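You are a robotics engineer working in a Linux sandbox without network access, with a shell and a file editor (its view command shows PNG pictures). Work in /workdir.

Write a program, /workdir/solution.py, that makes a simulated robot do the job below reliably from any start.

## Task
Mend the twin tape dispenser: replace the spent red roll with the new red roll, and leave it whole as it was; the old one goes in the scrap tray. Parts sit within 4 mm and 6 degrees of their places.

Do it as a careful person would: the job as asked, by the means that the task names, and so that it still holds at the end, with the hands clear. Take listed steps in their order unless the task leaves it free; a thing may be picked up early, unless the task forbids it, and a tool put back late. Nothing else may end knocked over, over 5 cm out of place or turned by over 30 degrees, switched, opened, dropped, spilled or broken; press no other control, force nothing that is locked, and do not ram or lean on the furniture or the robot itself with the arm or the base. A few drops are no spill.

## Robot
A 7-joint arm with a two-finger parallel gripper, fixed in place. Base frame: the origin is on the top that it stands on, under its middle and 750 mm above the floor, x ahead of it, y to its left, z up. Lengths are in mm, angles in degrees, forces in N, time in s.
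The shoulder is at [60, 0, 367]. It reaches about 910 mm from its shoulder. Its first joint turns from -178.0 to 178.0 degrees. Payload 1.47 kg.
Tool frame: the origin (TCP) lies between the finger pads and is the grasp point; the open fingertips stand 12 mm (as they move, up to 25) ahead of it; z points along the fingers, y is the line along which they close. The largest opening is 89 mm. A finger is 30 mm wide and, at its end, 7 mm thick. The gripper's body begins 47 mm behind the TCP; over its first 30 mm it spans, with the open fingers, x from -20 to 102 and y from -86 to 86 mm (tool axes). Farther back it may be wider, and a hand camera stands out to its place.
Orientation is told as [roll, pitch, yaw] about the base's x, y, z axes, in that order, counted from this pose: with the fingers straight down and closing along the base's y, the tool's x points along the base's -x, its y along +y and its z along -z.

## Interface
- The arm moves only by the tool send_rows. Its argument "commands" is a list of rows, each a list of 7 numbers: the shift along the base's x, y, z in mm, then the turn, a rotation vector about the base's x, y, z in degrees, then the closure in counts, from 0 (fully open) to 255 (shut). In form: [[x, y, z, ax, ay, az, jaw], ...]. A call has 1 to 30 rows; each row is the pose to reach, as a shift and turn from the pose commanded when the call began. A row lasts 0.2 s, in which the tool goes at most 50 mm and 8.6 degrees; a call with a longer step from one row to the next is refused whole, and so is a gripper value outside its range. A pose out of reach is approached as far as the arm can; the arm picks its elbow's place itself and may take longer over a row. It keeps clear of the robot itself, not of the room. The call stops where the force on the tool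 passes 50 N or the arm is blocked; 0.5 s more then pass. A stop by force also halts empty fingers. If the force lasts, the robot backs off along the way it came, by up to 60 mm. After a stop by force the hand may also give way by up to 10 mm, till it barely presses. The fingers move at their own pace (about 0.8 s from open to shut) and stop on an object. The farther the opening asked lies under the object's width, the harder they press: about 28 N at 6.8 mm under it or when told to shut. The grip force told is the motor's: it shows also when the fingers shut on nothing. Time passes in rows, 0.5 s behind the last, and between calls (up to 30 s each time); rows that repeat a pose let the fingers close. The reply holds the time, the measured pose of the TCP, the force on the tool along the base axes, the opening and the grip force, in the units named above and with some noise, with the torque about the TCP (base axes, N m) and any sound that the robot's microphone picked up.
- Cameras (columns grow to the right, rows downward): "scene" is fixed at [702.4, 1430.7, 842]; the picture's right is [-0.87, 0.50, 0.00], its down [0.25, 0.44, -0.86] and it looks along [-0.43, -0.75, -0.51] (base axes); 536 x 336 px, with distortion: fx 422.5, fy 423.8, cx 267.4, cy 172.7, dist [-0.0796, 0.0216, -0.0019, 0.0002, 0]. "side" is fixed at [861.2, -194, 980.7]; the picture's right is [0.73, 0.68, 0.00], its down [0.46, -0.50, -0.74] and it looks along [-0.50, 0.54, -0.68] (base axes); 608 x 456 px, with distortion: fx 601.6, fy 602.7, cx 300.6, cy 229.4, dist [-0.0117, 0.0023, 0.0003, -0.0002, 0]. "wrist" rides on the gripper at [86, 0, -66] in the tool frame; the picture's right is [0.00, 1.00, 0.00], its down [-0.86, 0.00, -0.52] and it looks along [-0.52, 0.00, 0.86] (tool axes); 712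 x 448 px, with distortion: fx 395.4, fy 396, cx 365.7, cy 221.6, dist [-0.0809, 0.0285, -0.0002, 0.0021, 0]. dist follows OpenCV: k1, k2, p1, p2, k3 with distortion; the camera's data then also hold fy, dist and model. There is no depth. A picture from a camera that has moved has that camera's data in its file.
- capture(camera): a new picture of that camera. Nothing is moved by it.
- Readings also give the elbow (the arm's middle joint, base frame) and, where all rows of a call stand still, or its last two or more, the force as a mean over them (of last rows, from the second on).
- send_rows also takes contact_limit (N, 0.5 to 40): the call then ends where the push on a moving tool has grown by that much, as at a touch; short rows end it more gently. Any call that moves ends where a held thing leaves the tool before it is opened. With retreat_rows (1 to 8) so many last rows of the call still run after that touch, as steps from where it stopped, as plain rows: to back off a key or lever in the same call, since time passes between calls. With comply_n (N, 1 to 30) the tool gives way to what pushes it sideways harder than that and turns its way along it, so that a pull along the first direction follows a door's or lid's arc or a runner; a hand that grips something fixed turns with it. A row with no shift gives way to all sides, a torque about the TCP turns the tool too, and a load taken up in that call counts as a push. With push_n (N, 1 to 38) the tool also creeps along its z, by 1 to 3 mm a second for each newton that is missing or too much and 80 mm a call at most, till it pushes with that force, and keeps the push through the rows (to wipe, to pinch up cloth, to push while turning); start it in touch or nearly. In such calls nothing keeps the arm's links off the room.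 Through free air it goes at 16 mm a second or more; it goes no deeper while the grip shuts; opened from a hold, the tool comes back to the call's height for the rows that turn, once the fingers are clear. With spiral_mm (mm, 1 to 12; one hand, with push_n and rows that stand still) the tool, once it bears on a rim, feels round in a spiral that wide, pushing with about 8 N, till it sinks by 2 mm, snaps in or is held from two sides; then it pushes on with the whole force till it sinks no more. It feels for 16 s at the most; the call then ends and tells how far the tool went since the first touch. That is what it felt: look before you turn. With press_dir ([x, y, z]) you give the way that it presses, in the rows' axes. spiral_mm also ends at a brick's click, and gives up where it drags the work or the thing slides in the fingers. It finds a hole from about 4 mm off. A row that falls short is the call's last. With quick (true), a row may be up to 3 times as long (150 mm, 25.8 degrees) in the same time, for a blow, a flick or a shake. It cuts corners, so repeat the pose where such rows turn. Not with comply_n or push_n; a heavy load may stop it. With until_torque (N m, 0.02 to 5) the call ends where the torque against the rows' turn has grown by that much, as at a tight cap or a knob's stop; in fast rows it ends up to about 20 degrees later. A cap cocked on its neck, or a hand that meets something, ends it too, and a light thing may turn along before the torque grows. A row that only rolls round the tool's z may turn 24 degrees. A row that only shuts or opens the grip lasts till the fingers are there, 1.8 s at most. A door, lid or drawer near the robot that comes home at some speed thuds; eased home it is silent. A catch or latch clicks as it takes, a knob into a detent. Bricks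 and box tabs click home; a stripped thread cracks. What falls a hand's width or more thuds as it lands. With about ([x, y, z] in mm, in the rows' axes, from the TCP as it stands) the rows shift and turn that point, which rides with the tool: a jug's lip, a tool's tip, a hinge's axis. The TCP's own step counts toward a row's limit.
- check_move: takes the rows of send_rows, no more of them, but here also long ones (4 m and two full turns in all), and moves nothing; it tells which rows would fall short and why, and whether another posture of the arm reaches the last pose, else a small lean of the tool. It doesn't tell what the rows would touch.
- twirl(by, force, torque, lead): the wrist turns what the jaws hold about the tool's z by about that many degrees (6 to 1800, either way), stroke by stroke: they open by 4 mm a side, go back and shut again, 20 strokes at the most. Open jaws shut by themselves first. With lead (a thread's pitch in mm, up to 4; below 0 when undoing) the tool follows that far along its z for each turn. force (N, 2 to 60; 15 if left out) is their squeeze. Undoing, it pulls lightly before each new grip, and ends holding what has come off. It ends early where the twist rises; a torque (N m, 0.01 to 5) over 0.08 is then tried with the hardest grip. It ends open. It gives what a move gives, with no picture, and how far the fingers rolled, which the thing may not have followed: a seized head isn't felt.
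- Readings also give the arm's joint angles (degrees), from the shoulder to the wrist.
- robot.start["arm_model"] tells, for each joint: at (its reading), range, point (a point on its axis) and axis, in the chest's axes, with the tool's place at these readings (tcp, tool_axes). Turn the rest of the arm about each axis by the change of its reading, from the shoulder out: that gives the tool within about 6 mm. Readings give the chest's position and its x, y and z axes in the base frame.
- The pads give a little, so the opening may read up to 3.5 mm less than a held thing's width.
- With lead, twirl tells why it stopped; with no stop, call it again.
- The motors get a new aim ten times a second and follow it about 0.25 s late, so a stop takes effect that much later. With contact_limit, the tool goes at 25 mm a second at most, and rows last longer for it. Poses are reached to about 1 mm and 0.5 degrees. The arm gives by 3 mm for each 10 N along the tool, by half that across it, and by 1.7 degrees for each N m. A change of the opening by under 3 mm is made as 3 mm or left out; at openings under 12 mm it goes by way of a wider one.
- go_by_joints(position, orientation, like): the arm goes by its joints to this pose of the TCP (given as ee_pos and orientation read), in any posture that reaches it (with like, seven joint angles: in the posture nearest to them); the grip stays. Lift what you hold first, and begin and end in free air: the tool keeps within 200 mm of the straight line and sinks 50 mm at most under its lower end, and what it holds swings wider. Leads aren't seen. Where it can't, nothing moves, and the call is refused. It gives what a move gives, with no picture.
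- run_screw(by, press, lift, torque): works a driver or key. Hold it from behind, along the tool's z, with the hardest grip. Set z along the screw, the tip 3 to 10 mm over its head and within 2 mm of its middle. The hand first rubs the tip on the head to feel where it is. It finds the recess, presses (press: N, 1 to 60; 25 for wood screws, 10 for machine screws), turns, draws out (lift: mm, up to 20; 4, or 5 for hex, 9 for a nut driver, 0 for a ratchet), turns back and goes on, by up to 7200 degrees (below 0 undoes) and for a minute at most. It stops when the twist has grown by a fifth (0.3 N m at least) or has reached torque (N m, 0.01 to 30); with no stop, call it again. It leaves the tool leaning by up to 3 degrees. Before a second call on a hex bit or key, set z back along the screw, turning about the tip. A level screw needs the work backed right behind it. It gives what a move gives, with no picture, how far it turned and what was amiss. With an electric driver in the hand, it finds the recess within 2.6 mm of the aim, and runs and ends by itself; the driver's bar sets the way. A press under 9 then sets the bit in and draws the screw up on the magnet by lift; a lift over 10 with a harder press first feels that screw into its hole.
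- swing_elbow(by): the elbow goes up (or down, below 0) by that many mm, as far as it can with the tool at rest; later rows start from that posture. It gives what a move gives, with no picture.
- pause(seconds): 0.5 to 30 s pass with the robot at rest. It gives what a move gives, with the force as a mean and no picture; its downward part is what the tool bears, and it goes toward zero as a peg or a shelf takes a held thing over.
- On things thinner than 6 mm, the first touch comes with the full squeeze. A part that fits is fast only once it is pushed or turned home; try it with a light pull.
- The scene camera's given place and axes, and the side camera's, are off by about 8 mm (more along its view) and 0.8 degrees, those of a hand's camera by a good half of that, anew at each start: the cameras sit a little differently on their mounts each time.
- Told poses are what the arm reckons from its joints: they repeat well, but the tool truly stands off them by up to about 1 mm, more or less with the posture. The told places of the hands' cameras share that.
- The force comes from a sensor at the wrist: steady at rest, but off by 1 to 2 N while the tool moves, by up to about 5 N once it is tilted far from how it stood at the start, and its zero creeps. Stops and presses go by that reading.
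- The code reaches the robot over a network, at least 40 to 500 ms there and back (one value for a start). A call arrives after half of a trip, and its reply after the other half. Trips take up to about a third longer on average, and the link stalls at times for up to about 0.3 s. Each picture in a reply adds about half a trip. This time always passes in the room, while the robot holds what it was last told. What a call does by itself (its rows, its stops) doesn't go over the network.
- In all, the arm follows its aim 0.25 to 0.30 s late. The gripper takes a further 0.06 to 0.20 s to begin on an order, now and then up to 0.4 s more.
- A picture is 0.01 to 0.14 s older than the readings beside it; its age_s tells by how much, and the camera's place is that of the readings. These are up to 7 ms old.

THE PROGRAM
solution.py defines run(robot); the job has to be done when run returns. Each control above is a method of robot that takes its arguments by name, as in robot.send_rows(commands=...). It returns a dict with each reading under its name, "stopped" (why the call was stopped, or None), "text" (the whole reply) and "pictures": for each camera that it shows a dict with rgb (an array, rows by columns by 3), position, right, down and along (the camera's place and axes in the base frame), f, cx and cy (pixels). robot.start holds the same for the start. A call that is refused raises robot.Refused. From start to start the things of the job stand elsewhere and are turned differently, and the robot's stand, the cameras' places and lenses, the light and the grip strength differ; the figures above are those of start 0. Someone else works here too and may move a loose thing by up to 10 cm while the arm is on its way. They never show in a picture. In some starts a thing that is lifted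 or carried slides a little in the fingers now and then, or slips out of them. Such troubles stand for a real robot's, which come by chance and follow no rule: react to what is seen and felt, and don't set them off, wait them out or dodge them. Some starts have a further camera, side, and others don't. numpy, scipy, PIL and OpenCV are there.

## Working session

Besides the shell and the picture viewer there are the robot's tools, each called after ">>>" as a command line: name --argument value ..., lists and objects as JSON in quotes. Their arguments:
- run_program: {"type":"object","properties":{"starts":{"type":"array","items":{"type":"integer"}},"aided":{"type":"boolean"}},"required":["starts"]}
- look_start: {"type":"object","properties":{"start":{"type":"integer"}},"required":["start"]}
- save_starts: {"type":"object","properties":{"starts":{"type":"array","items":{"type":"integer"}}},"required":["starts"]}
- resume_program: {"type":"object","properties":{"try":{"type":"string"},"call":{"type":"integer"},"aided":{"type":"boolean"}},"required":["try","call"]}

Start 0 reads:
time_s: 0.0
ee_pos: [401.3, 304.0, 343.5]
orientation: [0.1, 0.0, 0.0]
ft_force: [0.0, 0.0, 0.0]
torque: [0.0, 0.0, 0.0]
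grip_width: 88.9
grasp_force: 0.1
joint angles: [36.0, -3.0, 5.6, 117.6, 0.4, 65.3, -138.6]
elbow: [87.1, 26.1, 662.1]
chest position: [0.1, -0.0, 367.0]
chest axes: [[1.0, 0.0004, 0.0], [-0.0004, 1.0, 0.0], [0.0, 0.0, 1.0]]
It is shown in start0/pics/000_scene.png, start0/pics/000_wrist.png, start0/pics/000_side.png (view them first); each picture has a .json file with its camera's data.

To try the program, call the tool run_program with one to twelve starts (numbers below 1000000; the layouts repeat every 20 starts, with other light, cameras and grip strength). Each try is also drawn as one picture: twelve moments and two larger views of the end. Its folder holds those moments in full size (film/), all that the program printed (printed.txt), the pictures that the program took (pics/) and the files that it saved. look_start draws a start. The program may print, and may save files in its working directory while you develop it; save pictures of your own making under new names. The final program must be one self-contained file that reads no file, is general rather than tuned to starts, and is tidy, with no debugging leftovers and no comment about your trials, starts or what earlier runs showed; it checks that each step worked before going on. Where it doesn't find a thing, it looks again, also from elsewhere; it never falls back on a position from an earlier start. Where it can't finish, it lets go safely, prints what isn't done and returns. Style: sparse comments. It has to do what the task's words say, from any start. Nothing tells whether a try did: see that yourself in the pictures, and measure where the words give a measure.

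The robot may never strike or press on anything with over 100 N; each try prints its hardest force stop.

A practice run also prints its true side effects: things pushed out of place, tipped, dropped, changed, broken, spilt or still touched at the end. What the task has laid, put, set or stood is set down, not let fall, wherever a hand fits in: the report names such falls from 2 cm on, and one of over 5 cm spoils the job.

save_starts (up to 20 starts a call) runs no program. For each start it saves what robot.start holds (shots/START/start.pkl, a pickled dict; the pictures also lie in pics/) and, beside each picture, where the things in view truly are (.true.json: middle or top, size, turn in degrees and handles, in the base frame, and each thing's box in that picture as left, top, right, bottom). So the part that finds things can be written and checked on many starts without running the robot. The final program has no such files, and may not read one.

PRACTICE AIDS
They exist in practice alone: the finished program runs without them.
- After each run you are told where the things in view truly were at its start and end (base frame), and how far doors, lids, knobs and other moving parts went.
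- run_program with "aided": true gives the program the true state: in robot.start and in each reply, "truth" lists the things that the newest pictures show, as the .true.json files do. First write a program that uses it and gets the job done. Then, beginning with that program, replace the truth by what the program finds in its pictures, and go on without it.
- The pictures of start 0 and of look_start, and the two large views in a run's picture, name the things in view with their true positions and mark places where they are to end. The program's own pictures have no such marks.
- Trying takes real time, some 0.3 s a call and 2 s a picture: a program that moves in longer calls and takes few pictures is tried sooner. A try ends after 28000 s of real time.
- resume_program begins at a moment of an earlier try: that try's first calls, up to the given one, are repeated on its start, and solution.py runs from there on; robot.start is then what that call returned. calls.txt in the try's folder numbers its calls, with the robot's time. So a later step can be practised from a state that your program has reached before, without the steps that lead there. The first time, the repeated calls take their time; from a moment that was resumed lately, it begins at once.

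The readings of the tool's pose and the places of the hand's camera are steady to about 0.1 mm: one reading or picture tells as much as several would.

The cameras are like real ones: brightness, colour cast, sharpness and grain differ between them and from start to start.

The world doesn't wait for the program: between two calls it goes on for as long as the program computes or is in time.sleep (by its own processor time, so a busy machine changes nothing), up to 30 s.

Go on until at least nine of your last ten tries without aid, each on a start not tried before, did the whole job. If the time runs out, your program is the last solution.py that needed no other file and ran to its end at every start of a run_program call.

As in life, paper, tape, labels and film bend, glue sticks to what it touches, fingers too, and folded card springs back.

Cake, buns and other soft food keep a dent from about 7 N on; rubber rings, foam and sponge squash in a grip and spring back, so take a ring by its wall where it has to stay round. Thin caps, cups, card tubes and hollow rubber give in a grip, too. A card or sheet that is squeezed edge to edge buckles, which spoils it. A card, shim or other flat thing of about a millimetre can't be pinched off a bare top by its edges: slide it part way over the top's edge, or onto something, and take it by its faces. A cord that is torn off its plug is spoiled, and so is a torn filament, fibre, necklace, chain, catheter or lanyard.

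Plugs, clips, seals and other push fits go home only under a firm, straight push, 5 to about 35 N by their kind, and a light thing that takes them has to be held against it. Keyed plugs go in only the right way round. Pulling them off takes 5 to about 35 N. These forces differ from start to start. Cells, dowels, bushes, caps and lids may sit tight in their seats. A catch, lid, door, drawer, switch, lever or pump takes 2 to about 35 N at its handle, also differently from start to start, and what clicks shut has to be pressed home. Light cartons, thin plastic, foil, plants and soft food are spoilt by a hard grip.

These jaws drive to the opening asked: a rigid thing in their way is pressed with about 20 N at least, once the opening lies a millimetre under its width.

```bash
cd /workdir; ls -laR . | head -50; cat start0/pics/*.json; nproc; free -g; python3 -V
```

```text
.:
total 16
drwxr-xr-x  4 agent agent 4096 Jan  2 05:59 .
drwxr-xr-x 22 root  root  4096 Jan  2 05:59 ..
drwxr-xr-x  2 agent agent 4096 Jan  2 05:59 pics
drwxr-xr-x  3 agent agent 4096 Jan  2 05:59 start0

./pics:
total 8
drwxr-xr-x 2 agent agent 4096 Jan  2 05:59 .
drwxr-xr-x 4 agent agent 4096 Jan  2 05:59 ..

./start0:
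total 12
drwxr-xr-x 3 agent agent 4096 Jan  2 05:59 .
drwxr-xr-x 4 agent agent 4096 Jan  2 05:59 ..
drwxr-xr-x 2 agent agent 4096 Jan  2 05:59 pics

./start0/pics:
total 1096
drwxr-xr-x 2 agent agent   4096 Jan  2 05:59 .
drwxr-xr-x 3 agent agent   4096 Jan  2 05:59 ..
-rw-r--r-- 1 agent agent    274 Jan  1  1970 000_scene.json
-rw-r--r-- 1 agent agent 258784 Jan  1  1970 000_scene.png
-rw-r--r-- 1 agent agent    273 Jan  1  1970 000_side.json
-rw-r--r-- 1 agent agent 421851 Jan  1  1970 000_side.png
-rw-r--r-- 1 agent agent    271 Jan  1  1970 000_wrist.json
-rw-r--r-- 1 agent agent 415141 Jan  1  1970 000_wrist.png
{"position": [702.4, 1430.7, 842.0], "right": [-0.8679, 0.4967, 0.0], "down": [0.2508, 0.4383, -0.8631], "along": [-0.4287, -0.7491, -0.505], "f": 422.5, "cx": 267.4, "cy": 172.7, "fy": 423.8, "dist": [-0.0796, 0.0216, -0.0019, 0.0002, 0], "model": "radial", "age_s": 0.022}{"position": [861.2, -194.0, 980.7], "right": [0.7336, 0.6796, 0.0], "down": [0.4591, -0.4955, -0.7373], "along": [-0.5011, 0.5409, -0.6755], "f": 601.6, "cx": 300.6, "cy": 229.4, "fy": 602.7, "dist": [-0.0117, 0.0023, 0.0003, -0.0002, 0], "model": "radial", "age_s": 0.03}{"position": [315.4, 304.3, 408.8], "right": [-0.0016, 1.0, 0.0012], "down": [0.8564, 0.0008, 0.5164], "along": [0.5164, 0.0019, -0.8564], "f": 395.4, "cx": 365.7, "cy": 221.6, "fy": 396.0, "dist": [-0.0809, 0.0285, -0.0002, 0.0021, 0], "model": "radial", "age_s": 0.041}2
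               total        used        free      shared  buff/cache   available
Mem:               3           0           3           0           0           3
Swap:              0           0           0
Python 3.13.15
```

View /workdir/start0/pics/000_scene.png

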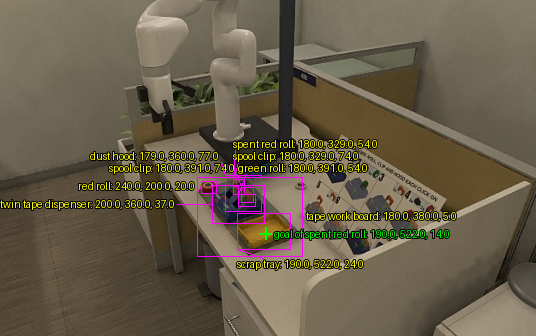

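View /workdir/start0/pics/000_wrist.png

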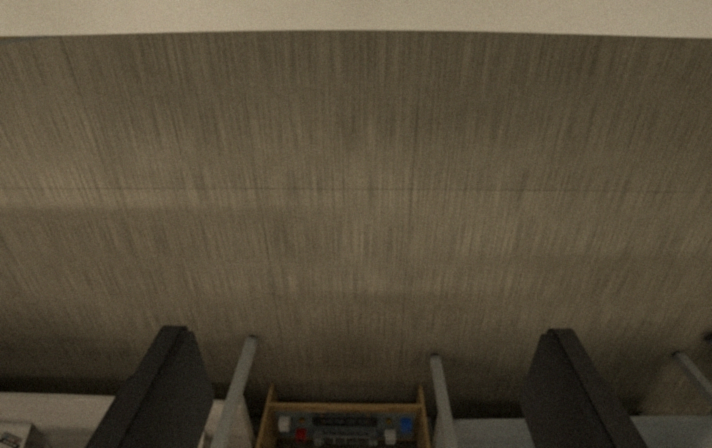

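View /workdir/start0/pics/000_side.png

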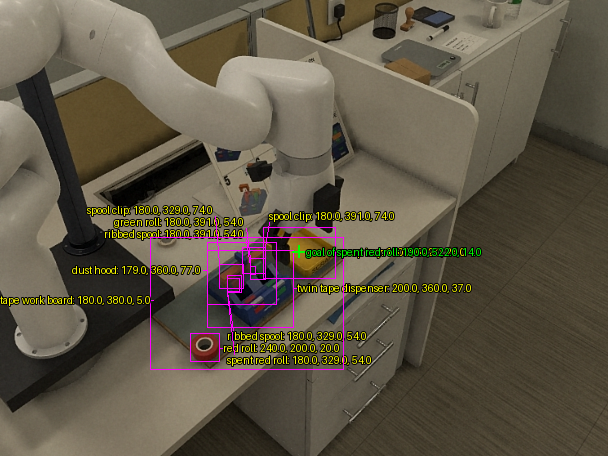

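>>> save_starts --starts '[0,1,2,3,4,5,6,7,8,9,10,11,12,13,14,15,16,17,18,19]'

```text
shots/0: start.pkl, pics/000_scene.true.json, pics/000_wrist.true.json, pics/000_side.true.json
shots/1: start.pkl, pics/000_scene.true.json, pics/000_wrist.true.json, pics/000_side.true.json
shots/2: start.pkl, pics/000_scene.true.json, pics/000_wrist.true.json, pics/000_side.true.json
shots/3: start.pkl, pics/000_scene.true.json, pics/000_wrist.true.json, pics/000_side.true.json
shots/4: start.pkl, pics/000_scene.true.json, pics/000_wrist.true.json, pics/000_side.true.json
shots/5: start.pkl, pics/000_scene.true.json, pics/000_wrist.true.json, pics/000_side.true.json
shots/6: start.pkl, pics/000_scene.true.json, pics/000_wrist.true.json, pics/000_side.true.json
shots/7: start.pkl, pics/000_scene.true.json, pics/000_wrist.true.json, pics/000_side.true.json
shots/8: start.pkl, pics/000_scene.true.json, pics/000_wrist.true.json, pics/000_side.true.json
shots/9: start.pkl, pics/000_scene.true.json, pics/000_wrist.true.json, pics/000_side.true.json
shots/10: start.pkl, pics/000_scene.true.json, pics/000_wrist.true.json, pics/000_side.true.json
shots/11: start.pkl, pics/000_scene.true.json, pics/000_wrist.true.json, pics/000_side.true.json
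shots/12: start.pkl, pics/000_scene.true.json, pics/000_wrist.true.json, pics/000_side.true.json
shots/13: start.pkl, pics/000_scene.true.json, pics/000_wrist.true.json, pics/000_side.true.json
shots/14: start.pkl, pics/000_scene.true.json, pics/000_wrist.true.json, pics/000_side.true.json
shots/15: start.pkl, pics/000_scene.true.json, pics/000_wrist.true.json, pics/000_side.true.json
shots/16: start.pkl, pics/000_scene.true.json, pics/000_wrist.true.json, pics/000_side.true.json
shots/17: start.pkl, pics/000_scene.true.json, pics/000_wrist.true.json, pics/000_side.true.json
shots/18: start.pkl, pics/000_scene.true.json, pics/000_wrist.true.json, pics/000_side.true.json
shots/19: start.pkl, pics/000_scene.true.json, pics/000_wrist.true.json, pics/000_side.true.json
```

```bash
cd /workdir; ls -R shots/0 shots/1; cat shots/0/pics/000_side.true.json; echo; python3 -c "
import pickle
s=pickle.load(open('shots/0/start.pkl','rb'))
for k,v in s.items():
    if k!='pictures': print(k,':',v)
for k,v in s['pictures'].items():
    print(k,{a:(b if a!='rgb' else b.shape) for a,b in v.items()})
"; pip list 2>/dev/null
```

```text
shots/0:
pics
start.pkl

shots/0/pics:
000_scene.json
000_scene.png
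000_scene.true.json
000_side.json
000_side.png
000_side.true.json
000_wrist.json
000_wrist.png
000_wrist.true.json

shots/1:
pics
start.pkl

shots/1/pics:
000_scene.json
000_scene.png
000_scene.true.json
000_side.json
000_side.png
000_side.true.json
000_wrist.json
000_wrist.png
000_wrist.true.json
{"time_s": 0.0, "things": [{"name": "ribbed spool", "centre": [180.0, 391.0, 54.0], "size": [30.0, 30.0, 48.0], "yaw": 64.0, "tilt": 90, "foot_top_z": [39.0, 69.0], "box": [250, 266, 255, 274]}, {"name": "ribbed spool", "centre": [180.0, 329.0, 54.0], "size": [30.0, 30.0, 48.0], "yaw": 67.0, "tilt": 90, "foot_top_z": [39.0, 69.0], "box": [227, 278, 239, 291]}, {"name": "green roll", "centre": [180.0, 391.0, 54.0], "size": [54.0, 54.0, 19.0], "yaw": 64.0, "tilt": 90, "foot_top_z": [27.0, 81.0], "box": [250, 258, 265, 279]}, {"name": "spool clip", "centre": [180.0, 391.0, 74.0], "size": [49.0, 18.0, 34.0], "yaw": 90.0, "tilt": 0, "foot_top_z": [57.0, 91.0], "box": [242, 247, 265, 273]}, {"name": "red roll", "centre": [240.0, 200.0, 20.0], "size": [54.0, 54.0, 19.0], "yaw": 159.0, "tilt": 0, "foot_top_z": [10.0, 29.0], "box": [190, 333, 219, 361]}, {"name": "spool clip", "centre": [180.0, 329.0, 74.0], "size": [49.0, 18.0, 34.0], "yaw": 90.0, "tilt": 0, "foot_top_z": [57.0, 91.0], "box": [219, 264, 243, 288]}, {"name": "dust hood", "centre": [179.0, 360.0, 77.0], "size": [132.0, 70.0, 70.0], "yaw": 90.0, "tilt": 0, "foot_top_z": [42.0, 112.0], "box": [207, 242, 276, 304]}, {"name": "spent red roll", "centre": [180.0, 329.0, 54.0], "size": [37.0, 37.0, 19.0], "yaw": 67.0, "tilt": 90, "foot_top_z": [36.0, 73.0], "box": [227, 275, 241, 292]}, {"name": "scrap tray", "top": [190.0, 522.0, 14.0], "size": [90.0, 130.0], "yaw": 90.0}, {"name": "twin tape dispenser", "centre": [200.0, 360.0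, 37.0], "size": [134.0, 132.0, 54.0], "yaw": 90.0, "tilt": 0, "foot_top_z": [10.0, 64.0], "box": [207, 250, 293, 327]}, {"name": "tape work board", "centre": [180.0, 380.0, 5.0], "size": [400.0, 190.0, 10.0], "yaw": 90.0, "tilt": 0, "foot_top_z": [0.0, 10.0], "box": [150, 237, 343, 369]}, {"name": "scrap tray", "centre": [190.0, 522.0, 24.0], "size": [100.0, 140.0, 28.0], "yaw": 90.0, "tilt": 0, "foot_top_z": [10.0, 38.0], "box": [263, 227, 335, 278]}]}
stopped : None
text : time_s: 0.0
ee_pos: [401.3, 304.0, 343.5]
orientation: [0.1, 0.0, 0.0]
ft_force: [0.0, 0.0, 0.0]
torque: [0.0, 0.0, 0.0]
grip_width: 88.9
grasp_force: 0.1
joint angles: [36.0, -3.0, 5.6, 117.6, 0.4, 65.3, -138.6]
elbow: [87.1, 26.1, 662.1]
chest position: [0.1, -0.0, 367.0]
chest axes: [[1.0, 0.0004, 0.0], [-0.0004, 1.0, 0.0], [0.0, 0.0, 1.0]]
time_s : 0.0
ee_pos : [401.3, 304.0, 343.5]
orientation : [0.1, 0.0, 0.0]
ft_force : [0.0, 0.0, 0.0]
torque : [0.0, 0.0, 0.0]
grip_width : 88.9
grasp_force : 0.1
joint angles : [36.0, -3.0, 5.6, 117.6, 0.4, 65.3, -138.6]
elbow : [87.1, 26.1, 662.1]
chest position : [0.1, -0.0, 367.0]
chest axes : [[1.0, 0.0004, 0.0], [-0.0004, 1.0, 0.0], [0.0, 0.0, 1.0]]
arm_model : {'at': [35.96, -3.05, 5.57, 117.64, 0.39, 65.31, -138.65], 'range': [[-175.0, 175.0], [-116.0, 118.0], [-175.0, 175.0], [-3.0, 181.0], [-175.0, 175.0], [-95.0, 178.0], [-175.0, 175.0]], 'point': [[60.0, 0.0, 0.0], [60.0, 0.0, 0.0], [47.4, -9.1, 292.6], [86.6, 25.6, 295.4], [344.2, 253.2, 223.2], [344.2, 253.2, 223.2], [401.3, 303.5, 126.3]], 'axis': [[0.0, 0.0, 1.0], [-0.5873, 0.8094, 0.0], [-0.043, -0.0312, 0.9986], [-0.6629, 0.7487, -0.0052], [0.6821, 0.6011, -0.4165], [-0.6607, 0.7506, 0.0011], [0.0003, 0.0017, -1.0]], 'slides': [False, False, False, False, False, False, False], 'tcp': [401.3, 303.8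, -23.5], 'tool_axes': [[-1.0, 0.0, -0.0003], [0.0, 1.0, 0.0017], [0.0003, 0.0017, -1.0]]}
scene {'position': array([ 702.4, 1430.7,  842. ]), 'right': array([-0.8679,  0.4967,  0.    ]), 'down': array([ 0.2508,  0.4383, -0.8631]), 'along': array([-0.4287, -0.7491, -0.505 ]), 'f': 422.5, 'cx': 267.4, 'cy': 172.7, 'fy': 423.8, 'dist': array([-0.0796,  0.0216, -0.0019,  0.0002,  0.    ]), 'model': 'radial', 'age_s': 0.022, 'rgb': (336, 536, 3)}
wrist {'position': array([315.4, 304.3, 408.8]), 'right': array([-0.0016,  1.    ,  0.0012]), 'down': array([8.564e-01, 8.000e-04, 5.164e-01]), 'along': array([ 0.5164,  0.0019, -0.8564]), 'f': 395.4, 'cx': 365.7, 'cy': 221.6, 'fy': 396.0, 'dist': array([-0.0809,  0.0285, -0.0002,  0.0021,  0.    ]), 'model': 'radial', 'age_s': 0.041, 'rgb': (448, 712, 3)}
side {'position': array([ 861.2, -194. ,  980.7]), 'right': array([0.7336, 0.6796, 0.    ]), 'down': array([ 0.4591, -0.4955, -0.7373]), 'along': array([-0.5011,  0.5409, -0.6755]), 'f': 601.6, 'cx': 300.6, 'cy': 229.4, 'fy': 602.7, 'dist': array([-0.0117,  0.0023,  0.0003, -0.0002,  0.    ]), 'model': 'radial', 'age_s': 0.03, 'rgb': (456, 608, 3)}
```

```bash
cd /workdir; python3 -c "
import pickle,json
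for i in range(20):
    s=pickle.load(open(f'shots/{i}/start.pkl','rb'))
    print('==',i,s['ee_pos'],s['orientation'],s['joint angles'],s['chest position'],list(s['pictures']), s['pictures']['scene']['position'])
    seen={}
    for c in s['pictures']:
        for t in json.load(open(f'shots/{i}/pics/000_{c}.true.json'))['things']:
            k=(t['name'],tuple(t.get('centre',t.get('top'))))
            seen[k]=t
    for k in sorted(seen):
        t=seen[k]
        if 'top' in t: continue
        print('   ',t['name'],t['centre'],t['size'],t['yaw'],t['tilt'])
" | head -150
```

```text
== 0 [401.3, 304.0, 343.5] [0.1, 0.0, 0.0] [36.0, -3.0, 5.6, 117.6, 0.4, 65.3, -138.6] [0.1, -0.0, 367.0] ['scene', 'wrist', 'side'] [ 702.4 1430.7  842. ]
    dust hood [179.0, 360.0, 77.0] [132.0, 70.0, 70.0] 90.0 0
    green roll [180.0, 391.0, 54.0] [54.0, 54.0, 19.0] 64.0 90
    red roll [240.0, 200.0, 20.0] [54.0, 54.0, 19.0] 159.0 0
    ribbed spool [180.0, 329.0, 54.0] [30.0, 30.0, 48.0] 67.0 90
    ribbed spool [180.0, 391.0, 54.0] [30.0, 30.0, 48.0] 64.0 90
    scrap tray [190.0, 522.0, 24.0] [100.0, 140.0, 28.0] 90.0 0
    spent red roll [180.0, 329.0, 54.0] [37.0, 37.0, 19.0] 67.0 90
    spool clip [180.0, 329.0, 74.0] [49.0, 18.0, 34.0] 90.0 0
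    spool clip [180.0, 391.0, 74.0] [49.0, 18.0, 34.0] 90.0 0
    tape work board [180.0, 380.0, 5.0] [400.0, 190.0, 10.0] 90.0 0
    twin tape dispenser [200.0, 360.0, 37.0] [134.0, 132.0, 54.0] 90.0 0
== 1 [-181.4, 445.7, 294.6] [0.0, 0.1, 0.0] [88.7, 10.1, 31.5, 111.8, -6.0, 59.6, -57.2] [-0.1, 0.1, 367.0] ['scene', 'wrist', 'side'] [ 516.  1070.1 1155.8]Traceback (most recent call last):
  File "<string>", line 14, in <module>
    print('   ',t['name'],t['centre'],t['size'],t['yaw'],t['tilt'])
                                      ~^^^^^^^^
KeyError: 'size'
```

```bash
cd /workdir; python3 -c "
import cv2,numpy as np
ims=[cv2.imread(f'shots/{i}/pics/000_scene.png') for i in range(20)]
print([i.shape for i in ims])
ims=[cv2.resize(i,(536,336)) for i in ims]
cv2.imwrite('/tmp/a.png',np.vstack([np.hstack(ims[r*3:r*3+3]) for r in range(3)]))
cv2.imwrite('/tmp/b.png',np.vstack([np.hstack((ims+ims[:1])[9+r*3:9+r*3+3]) for r in range(4)]))
"
```

```text
[(336, 536, 3), (336, 536, 3), (336, 536, 3), (336, 536, 3), (336, 536, 3), (336, 536, 3), (336, 536, 3), (336, 536, 3), (336, 536, 3), (336, 536, 3), (336, 536, 3), (336, 536, 3), (336, 536, 3), (336, 536, 3), (336, 536, 3), (336, 536, 3), (336, 536, 3), (336, 536, 3), (336, 536, 3), (336, 536, 3)]
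```

View /tmp/a.png

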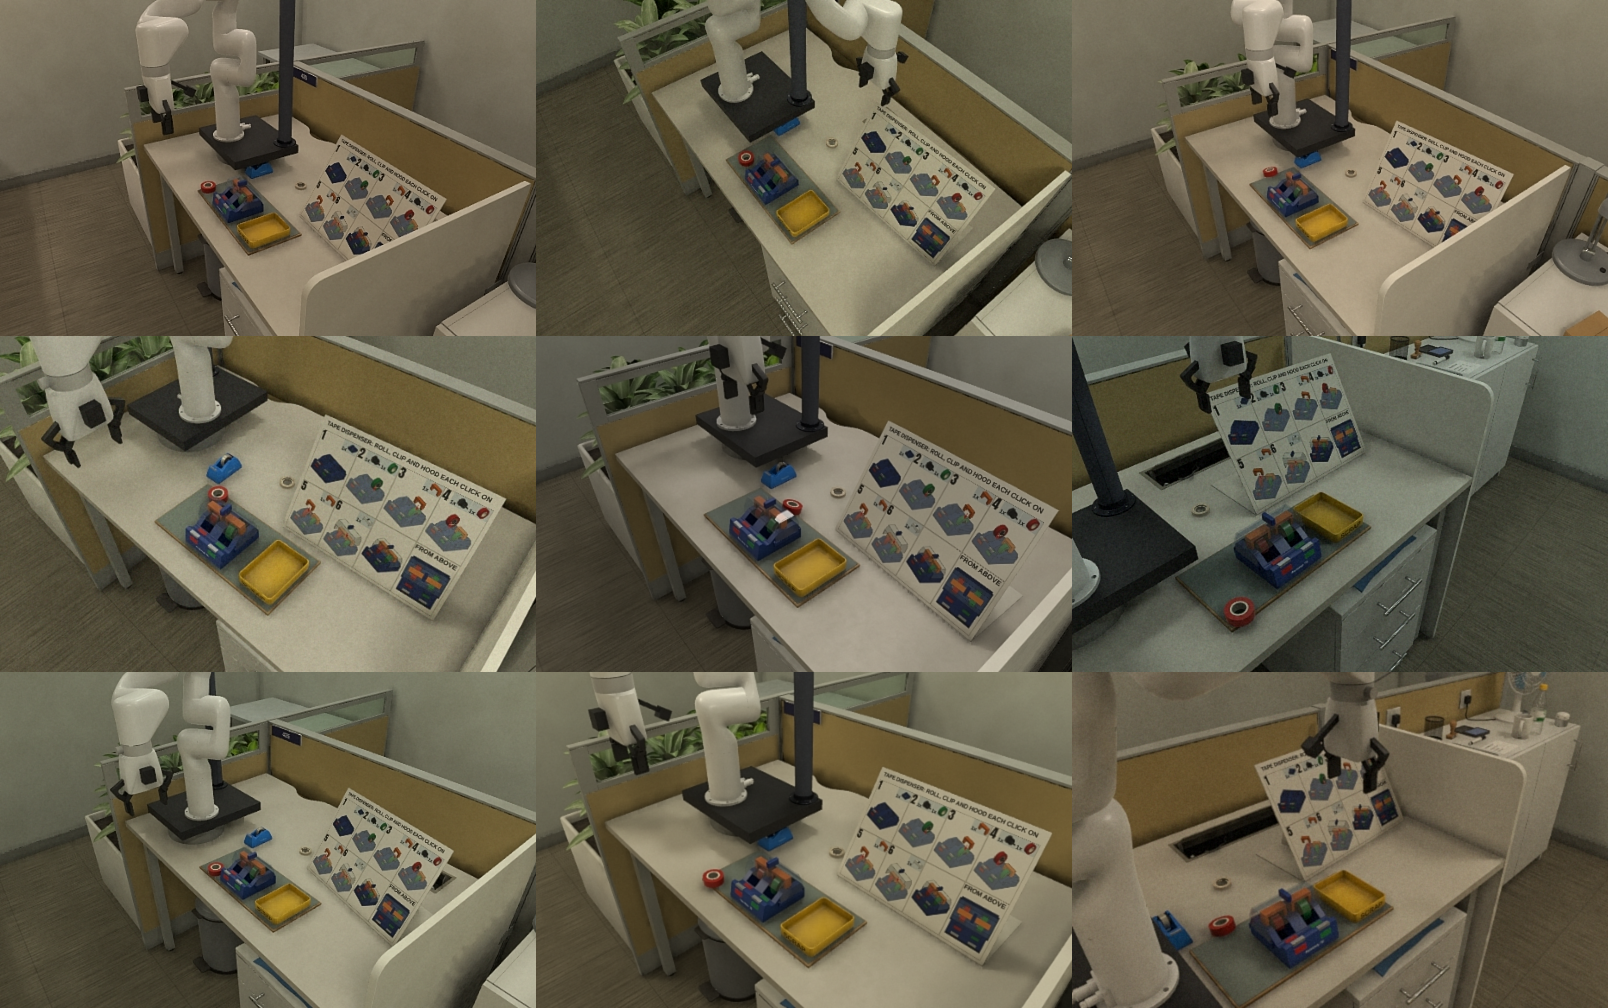

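```bash
cd /workdir; cat > /tmp/lst.py <<'E'
import pickle,json
for i in range(20):
    s=pickle.load(open(f'shots/{i}/start.pkl','rb'))
    print('==',i,s['ee_pos'],s['orientation'],s['joint angles'],list(s['pictures']), s['pictures']['scene']['position'])
    seen={}
    for c in s['pictures']:
        for t in json.load(open(f'shots/{i}/pics/000_{c}.true.json'))['things']:
            k=(t['name'],tuple(t.get('centre',t.get('top',()))))
            seen[k]=t
    out=[]
    for k in sorted(seen):
        t=seen[k]
        if 'top' in t: continue
        if t['name'] in('ribbed spool','spool clip','dust hood'): continue
        out.append(f"{t['name']} {[int(v) for v in t.get('centre',[])]} y{t.get('yaw')}" + ('' if 'size' in t else str(t)))
    print('   ','; '.join(out))
E
python3 /tmp/lst.py
```

```text
== 0 [401.3, 304.0, 343.5] [0.1, 0.0, 0.0] [36.0, -3.0, 5.6, 117.6, 0.4, 65.3, -138.6] ['scene', 'wrist', 'side'] [ 702.4 1430.7  842. ]
    green roll [180, 391, 54] y64.0; red roll [240, 200, 20] y159.0; scrap tray [190, 522, 24] y90.0; spent red roll [180, 329, 54] y67.0; tape work board [180, 380, 5] y90.0; twin tape dispenser [200, 360, 37] y90.0
== 1 [-181.4, 445.7, 294.6] [0.0, 0.1, 0.0] [88.7, 10.1, 31.5, 111.8, -6.0, 59.6, -57.2] ['scene', 'wrist', 'side'] [ 516.  1070.1 1155.8]
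    adapter lead [-323, 438, -36] yNone{'name': 'adapter lead', 'centre': [-323.0, 438.0, -36.0], 'corners': [[-411.0, 499.0, -57.0], [-293.0, 382.0, -48.0], [-268.0, 411.0, -90.0], [-405.0, 503.0, -48.0]], 'top_z': 6.0, 'box': [110, 178, 128, 220]}; cable hatch flap [-347, 550, 27] yNone{'name': 'cable hatch flap', 'centre': [-347.0, 550.0, 27.0], 'handles': [[-309.0, 550.0, 56.0]], 'moves': 'turns', 'axis': [0.0, -1.0, 0.0], 'pivot': [-384.0, 550.0, 0.0], 'now': 37.0, 'shut_open': [0.0, 100.0], 'box': [66, 139, 150, 228]}; full tape roll [-117, 343, 6] y90.0; green roll [130, 391, 54] y63.0; power adapter [-356, 462, -82] y64.0; red roll [168, 230, 20] y78.0; spent red roll [130, 329, 54] y66.0; tape dispenser [-34, 174, 22] y91.0; tape dispenser leaflet [-146, 672, 133] y95.0; tape work board [130, 380, 5] y90.0
== 2 [302.7, 321.7, 368.3] [0.0, 0.0, 0.0] [46.7, -14.2, 5.7, 124.9, 1.5, 69.3, -128.3] ['scene', 'wrist', 'side'] [ 812.5 1353.3  916.8]
    green roll [230, 391, 54] y67.0; red roll [231, 171, 16] y74.0; scrap tray [240, 522, 24] y90.0; spent red roll [230, 329, 54] y67.0; tape work board [230, 380, 5] y90.0; twin tape dispenser [250, 360, 37] y90.0
== 3 [242.2, -407.4, 305.3] [0.0, 0.0, 0.0] [-67.6, -3.1, 1.7, 124.1, 0.1, 58.9, 114.0] ['scene', 'wrist', 'side'] [ 935.3 -662.9  839.5]
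    green roll [441, -230, 54] y-30.0; nearly used-up tape roll [221, -52, 33] y16.0; red roll [296, -156, 20] y178.0; spent red roll [379, -230, 54] y-27.0; tape dispenser [224, -66, 22] y1.0; tape spool [224, -52, 33] y28.0; tape work board [430, -230, 5] y0.0; twin tape dispenser [410, -250, 37] y0.0
== 4 [243.3, 358.6, 353.5] [-0.1, 0.0, -0.1] [56.0, -13.8, 6.3, 126.8, 1.6, 66.9, -118.4] ['scene', 'wrist', 'side'] [ 672.3 1064.2  722.5]
    full tape roll [-17, 393, 6] y90.0; green roll [230, 441, 54] y65.0; nearly used-up tape roll [52, 221, 33] y106.0; red roll [132, 370, 18] y4.0; scrap tray [240, 572, 24] y90.0; spent red roll [230, 379, 54] y66.0; tape dispenser [66, 224, 22] y91.0; tape spool [52, 224, 33] y118.0; tape work board [230, 430, 5] y90.0; twin tape dispenser [250, 410, 37] y90.0
== 5 [8.3, 411.3, 292.7] [0.0, 0.0, 0.1] [91.0, -8.2, 5.9, 131.8, 1.0, 56.4, -83.7] ['scene', 'wrist', 'side'] [712.5 -43.4 624.6]
    cable hatch flap [-297, 550, 27] yNone{'name': 'cable hatch flap', 'centre': [-297.0, 550.0, 27.0], 'handles': [[-259.0, 550.0, 56.0]], 'moves': 'turns', 'axis': [0.0, -1.0, 0.0], 'pivot': [-334.0, 550.0, 0.0], 'now': 37.0, 'shut_open': [0.0, 100.0], 'box': [146, 167, 214, 210]}; full tape roll [-67, 343, 6] y90.0; green roll [180, 391, 54] y64.0; red roll [260, 212, 20] y-135.0; scrap tray [190, 522, 24] y90.0; spent red roll [180, 329, 54] y67.0; tape dispenser [16, 174, 22] y91.0; tape dispenser leaflet [-52, 637, 133] y90.0; tape work board [180, 380, 5] y90.0; twin tape dispenser [200, 360, 37] y90.0
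== 6 [303.8, -293.0, 330.8] [-0.1, 0.1, 0.2] [-55.5, -17.1, 4.9, 133.7, 1.4, 63.3, 128.3] ['scene', 'wrist', 'side'] [1294.5 -660.7  849.8]
    green roll [441, -30, 54] y-26.0; red roll [295, -97, 20] y78.0; spent red roll [379, -30, 54] y-23.0; tape work board [430, -30, 5] y0.0; twin tape dispenser [410, -50, 37] y0.0
== 7 [368.8, 131.7, 344.3] [0.0, 0.0, 0.0] [68.1, -35.1, -37.6, 138.8, -21.7, 71.7, -137.0] ['scene', 'wrist', 'side'] [676.5 990.5 685.2]
    green roll [180, 391, 54] y64.0; red roll [260, 216, 20] y72.0; spent red roll [180, 329, 54] y67.0; twin tape dispenser [200, 360, 37] y90.0
== 8 [524.5, 6.4, 305.2] [-0.1, -0.1, 0.0] [97.0, -30.2, -85.8, 118.6, -32.9, 67.5, -154.3] ['scene', 'wrist', 'side'] [  -5.7 -536.9  618.2]
    full tape roll [343, 267, 6] y0.0; green roll [391, 20, 54] y-25.0; red roll [263, 123, 17] y114.0; scrap tray [522, 10, 24] y0.0; spent red roll [329, 20, 54] y-24.0; tape dispenser leaflet [698, 255, 133] y5.0; tape work board [380, 20, 5] y0.0; twin tape dispenser [360, 0, 37] y0.0
== 9 [-148.1, 509.2, 344.6] [0.0, 0.0, 0.1] [106.6, 14.9, 6.4, 95.3, -1.8, 69.8, -66.6] ['scene', 'wrist', 'side'] [ 660.5 1235.7  944.8]
    adapter lead [-273, 438, -36] yNone{'name': 'adapter lead', 'centre': [-273.0, 438.0, -36.0], 'corners': [[-361.0, 499.0, -57.0], [-243.0, 382.0, -48.0], [-218.0, 411.0, -90.0], [-355.0, 503.0, -48.0]], 'top_z': 6.0, 'box': [108, 186, 126, 219]}; cable hatch flap [-297, 550, 27] yNone{'name': 'cable hatch flap', 'centre': [-297.0, 550.0, 27.0], 'handles': [[-259.0, 550.0, 56.0]], 'moves': 'turns', 'axis': [0.0, -1.0, 0.0], 'pivot': [-334.0, 550.0, 0.0], 'now': 37.0, 'shut_open': [0.0, 100.0], 'box': [64, 152, 150, 225]}; full tape roll [-67, 343, 6] y90.0; green roll [180, 391, 54] y64.0; power adapter [-306, 462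, -82] y64.0; red roll [267, 223, 20] y152.0; spent red roll [180, 329, 54] y67.0; tape dispenser leaflet [-102, 641, 133] y94.0
== 10 [483.6, 227.0, 266.4] [0.0, 0.0, 0.1] [6.3, 6.4, 22.5, 120.3, -3.0, 53.8, -149.6] ['scene', 'wrist', 'side'] [ 579.1 1075.1  730.7]
    green roll [180, 441, 54] y65.0; red roll [82, 345, 18] y80.0; spent red roll [180, 379, 54] y66.0; tape work board [180, 430, 5] y90.0; twin tape dispenser [200, 410, 37] y90.0
== 11 [297.5, 282.1, 331.3] [-0.1, 0.0, 0.0] [41.4, -19.7, 7.7, 135.9, 2.8, 63.8, -132.5] ['scene', 'wrist', 'side'] [608.9 126.8 832.5]
    green roll [230, 441, 54] y63.0; nearly used-up tape roll [51, 221, 33] y106.0; red roll [260, 284, 20] y103.0; scrap tray [240, 572, 24] y90.0; spent red roll [230, 379, 54] y66.0; tape dispenser [66, 224, 22] y91.0; tape spool [51, 224, 33] y118.0; tape work board [230, 430, 5] y90.0; twin tape dispenser [250, 410, 37] y90.0
== 12 [91.6, 435.3, 319.6] [0.0, 0.0, 0.0] [79.7, -5.8, 5.9, 124.6, 0.7, 61.1, -94.7] ['scene', 'wrist', 'side'] [ 719.6 1190.8 1112.3]
    full tape roll [-17, 393, 6] y90.0; green roll [230, 441, 54] y67.0; nearly used-up tape roll [51, 221, 33] y106.0; red roll [267, 220, 16] y86.0; scrap tray [240, 572, 24] y90.0; spent red roll [230, 379, 54] y68.0; tape dispenser leaflet [-34, 691, 133] y95.0; tape spool [51, 224, 33] y118.0; tape work board [230, 430, 5] y90.0; twin tape dispenser [250, 410, 37] y90.0
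== 13 [14.8, 395.1, 362.7] [0.0, 0.0, 0.1] [92.4, -15.1, 3.7, 126.6, 1.0, 68.4, -84.4] ['scene', 'wrist', 'side'] [772.7 902.1 637.9]
    full tape roll [-17, 343, 6] y90.0; green roll [230, 391, 54] y67.0; red roll [215, 168, 16] y-87.0; scrap tray [240, 522, 24] y90.0; spent red roll [230, 329, 54] y67.0; tape dispenser [66, 174, 22] y91.0; tape dispenser leaflet [-24, 596, 133] y87.0; tape work board [230, 380, 5] y90.0; twin tape dispenser [250, 360, 37] y90.0
== 14 [189.0, 334.5, 309.1] [0.0, 0.0, 0.0] [61.7, -20.5, 6.6, 140.3, 2.7, 60.1, -113.4] ['scene', 'wrist', 'side'] [ 963.2 -292.7  761.6]
    full tape roll [-17, 393, 6] y90.0; green roll [230, 441, 54] y63.0; nearly used-up tape roll [51, 221, 33] y106.0; red roll [264, 238, 20] y-2.0; scrap tray [240, 572, 24] y90.0; spent red roll [230, 379, 54] y66.0; tape dispenser [66, 224, 22] y91.0; tape spool [51, 224, 33] y118.0; tape work board [230, 430, 5] y90.0; twin tape dispenser [250, 410, 37] y90.0
== 15 [-8.4, 482.6, 284.7] [-0.1, -0.1, 0.1] [91.7, 5.9, 6.5, 117.1, -0.9, 57.1, -81.4] ['scene', 'wrist', 'side'] [664.2  79.5 640.7]
    cable hatch flap [-247, 600, 27] yNone{'name': 'cable hatch flap', 'centre': [-247.0, 600.0, 27.0], 'handles': [[-209.0, 600.0, 56.0]], 'moves': 'turns', 'axis': [0.0, -1.0, 0.0], 'pivot': [-284.0, 600.0, 0.0], 'now': 37.0, 'shut_open': [0.0, 100.0]}; full tape roll [-17, 393, 6] y90.0; green roll [230, 441, 54] y65.0; nearly used-up tape roll [51, 221, 33] y106.0; red roll [132, 435, 18] y38.0; spent red roll [230, 379, 54] y65.0; tape dispenser leaflet [-41, 758, 133] y93.0; tape spool [51, 224, 33] y118.0; tape work board [230, 430, 5] y90.0; twin tape dispenser [250, 410, 37] y90.0
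== 16 [198.9, 314.7, 324.9] [0.0, 0.0, 0.0] [59.0, -24.5, 6.5, 140.9, 3.0, 63.5, -116.5] ['scene', 'wrist', 'side'] [502.4 898.9 837.6]
    green roll [130, 441, 54] y61.0; nearly used-up tape roll [-49, 221, 33] y106.0; red roll [100, 286, 20] y-3.0; scrap tray [140, 572, 24] y90.0; spent red roll [130, 379, 54] y64.0; tape dispenser [-34, 224, 22] y91.0; tape spool [-49, 224, 33] y118.0; tape work board [130, 430, 5] y90.0; twin tape dispenser [150, 410, 37] y90.0
== 17 [416.2, 334.7, 356.0] [0.0, 0.0, 0.0] [37.2, 2.6, 6.1, 109.1, -0.3, 68.3, -136.6] ['scene', 'wrist', 'side'] [ 568.9 1057.5  818.9]
    green roll [130, 441, 54] y63.0; red roll [156, 299, 20] y-88.0; spent red roll [130, 379, 54] y66.0; twin tape dispenser [150, 410, 37] y90.0
== 18 [493.4, 205.3, 280.3] [0.0, 0.0, 0.0] [9.1, 4.9, 16.5, 119.4, -1.7, 55.9, -153.4] ['scene', 'wrist', 'side'] [ 789.6 1114.8 1074.5]
    green roll [230, 391, 54] y64.0; red roll [314, 212, 20] y84.0; spent red roll [230, 329, 54] y67.0; tape work board [230, 380, 5] y90.0; twin tape dispenser [250, 360, 37] y90.0
== 19 [407.6, 344.9, 325.3] [0.0, 0.0, 0.1] [37.7, 4.0, 7.3, 112.5, -0.6, 63.5, -134.9] ['scene', 'wrist', 'side'] [ 708.9 1407.3 1393.4]
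    green roll [180, 391, 54] y65.0; red roll [85, 253, 19] y-102.0; scrap tray [190, 522, 24] y90.0; spent red roll [180, 329, 54] y66.0; tape work board [180, 380, 5] y90.0; twin tape dispenser [200, 360, 37] y90.0
```

View /tmp/b.png

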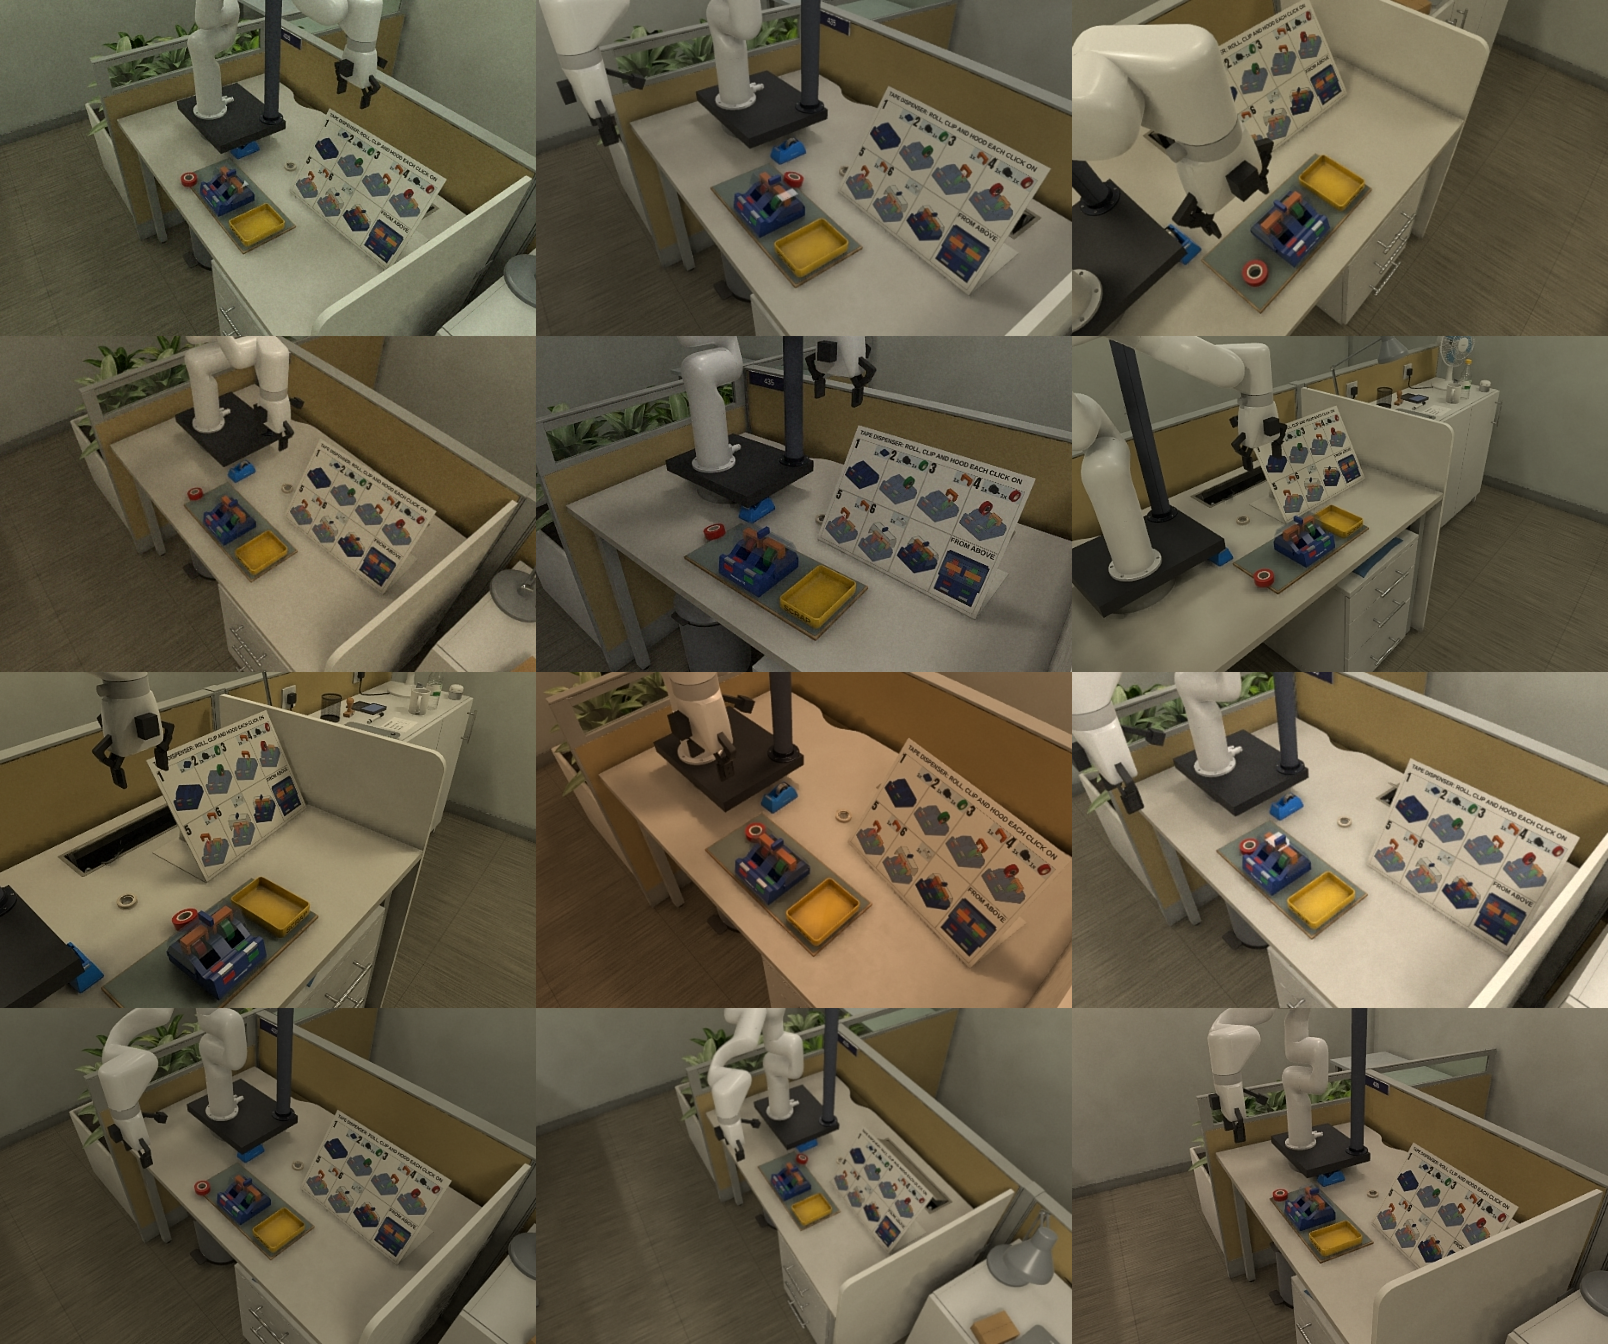

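```bash
mkdir -p /workdir/dev && cd /workdir && cat > dev/lib0.py <<'E'
import numpy as np, cv2
from scipy.spatial.transform import Rotation as Rot
R0 = np.diag([-1.0, 1.0, -1.0])
def tool(roll=0, pitch=0, yaw=0):
    return Rot.from_euler('xyz', [roll, pitch, yaw], degrees=True).as_matrix() @ R0
def rotv(v):
    return Rot.from_rotvec(np.asarray(v, float), degrees=True).as_matrix()
def vec(R):
    return Rot.from_matrix(R).as_rotvec(degrees=True)
class Arm:
    def __init__(s, robot):
        s.robot = robot; s.take(robot.start); s.jaw = 0
        s.p = s.pos.copy(); s.R = s.rot.copy()
    def take(s, r):
        s.r = r; s.pos = np.array(r['ee_pos'], float); s.rot = tool(*r['orientation'])
        s.force = np.array(r['ft_force'], float); s.width = r['grip_width']
        return r
    def move(s, p=None, R=None, jaw=None, step=40, turn=8, hold=0, say=True, **kw):
        p = s.p if p is None else np.array(p, float); R = s.R if R is None else R
        if jaw is not None: s.jaw = jaw
        while True:
            d = p - s.p; w = vec(R @ s.R.T)
            n = max(1, int(np.ceil(max(np.linalg.norm(d) / step, np.linalg.norm(w) / turn))))
            m = min(n, 30 - hold)
            rows = [[*map(float, d * k / n), *map(float, w * k / n), int(s.jaw)] for k in range(1, m + 1)]
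            if m == n: rows += [rows[-1]] * hold
            r = s.take(s.robot.send_rows(commands=rows, **kw))
            if say: s.say()
            if r['stopped']:
                s.p = s.pos.copy(); s.R = s.rot.copy(); return r
            s.p = s.p + d * m / n; s.R = rotv(w * m / n) @ s.R
            if m == n: return r
    def say(s, tag=''):
        r = s.r
        print(tag, 't', r['time_s'], 'p', r['ee_pos'], 'o', r['orientation'], 'F', r['ft_force'], 'T', r['torque'], 'w', r['grip_width'], 'g', r['grasp_force'], 'j', r['joint angles'], 'stop', r['stopped'], [l for l in r['text'].split('\n') if l.split(':')[0] not in ('time_s','ee_pos','orientation','ft_force','torque','grip_width','grasp_force','joint angles','elbow','chest position','chest axes')])
    def snap(s, cam='wrist'):
        return s.robot.capture(camera=cam)['pictures'][cam]
E
cat > dev/e1.py <<'E'
def run(robot):
    a = Arm(robot)
    r = a.move([200, 350, 300], tool(0,0,-90))
    print(r['text']); print(r.keys(), list(r.get('pictures',{})))
    a.move([180, 360, 150], tool(0,0,-90)); a.snap()
    a.move([180, 360, 150], tool(0,0,-180)); a.snap()
    a.move([200, 330, 140], tool(0,-25,-180)); a.snap()
    a.move([180, 340, 140], tool(0,25,-180)); a.snap()
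    a.move([200, 400, 250], tool(0,0,-180))
    a.move([150, 560, 230], tool(0,-40,-180)); a.snap()
    a.move([120, 560, 180], tool(0,-40,-180)); a.snap()
    a.move([120, 700, 180], tool(0,-40,-180)); a.snap()
    a.move([120, 700, 130], tool(0,-30,-180)); a.snap()
    a.move([120, 560, 130], tool(0,-30,-180)); a.snap()
    a.move([200, 400, 250], tool(0,0,-180))
    a.move([200, 350, 200], tool(0,0,-90))
    a.move([180, 340, 150], tool(0,0,0)); a.snap()
E
cat dev/lib0.py dev/e1.py > solution.py
```

```text
(no output)
```

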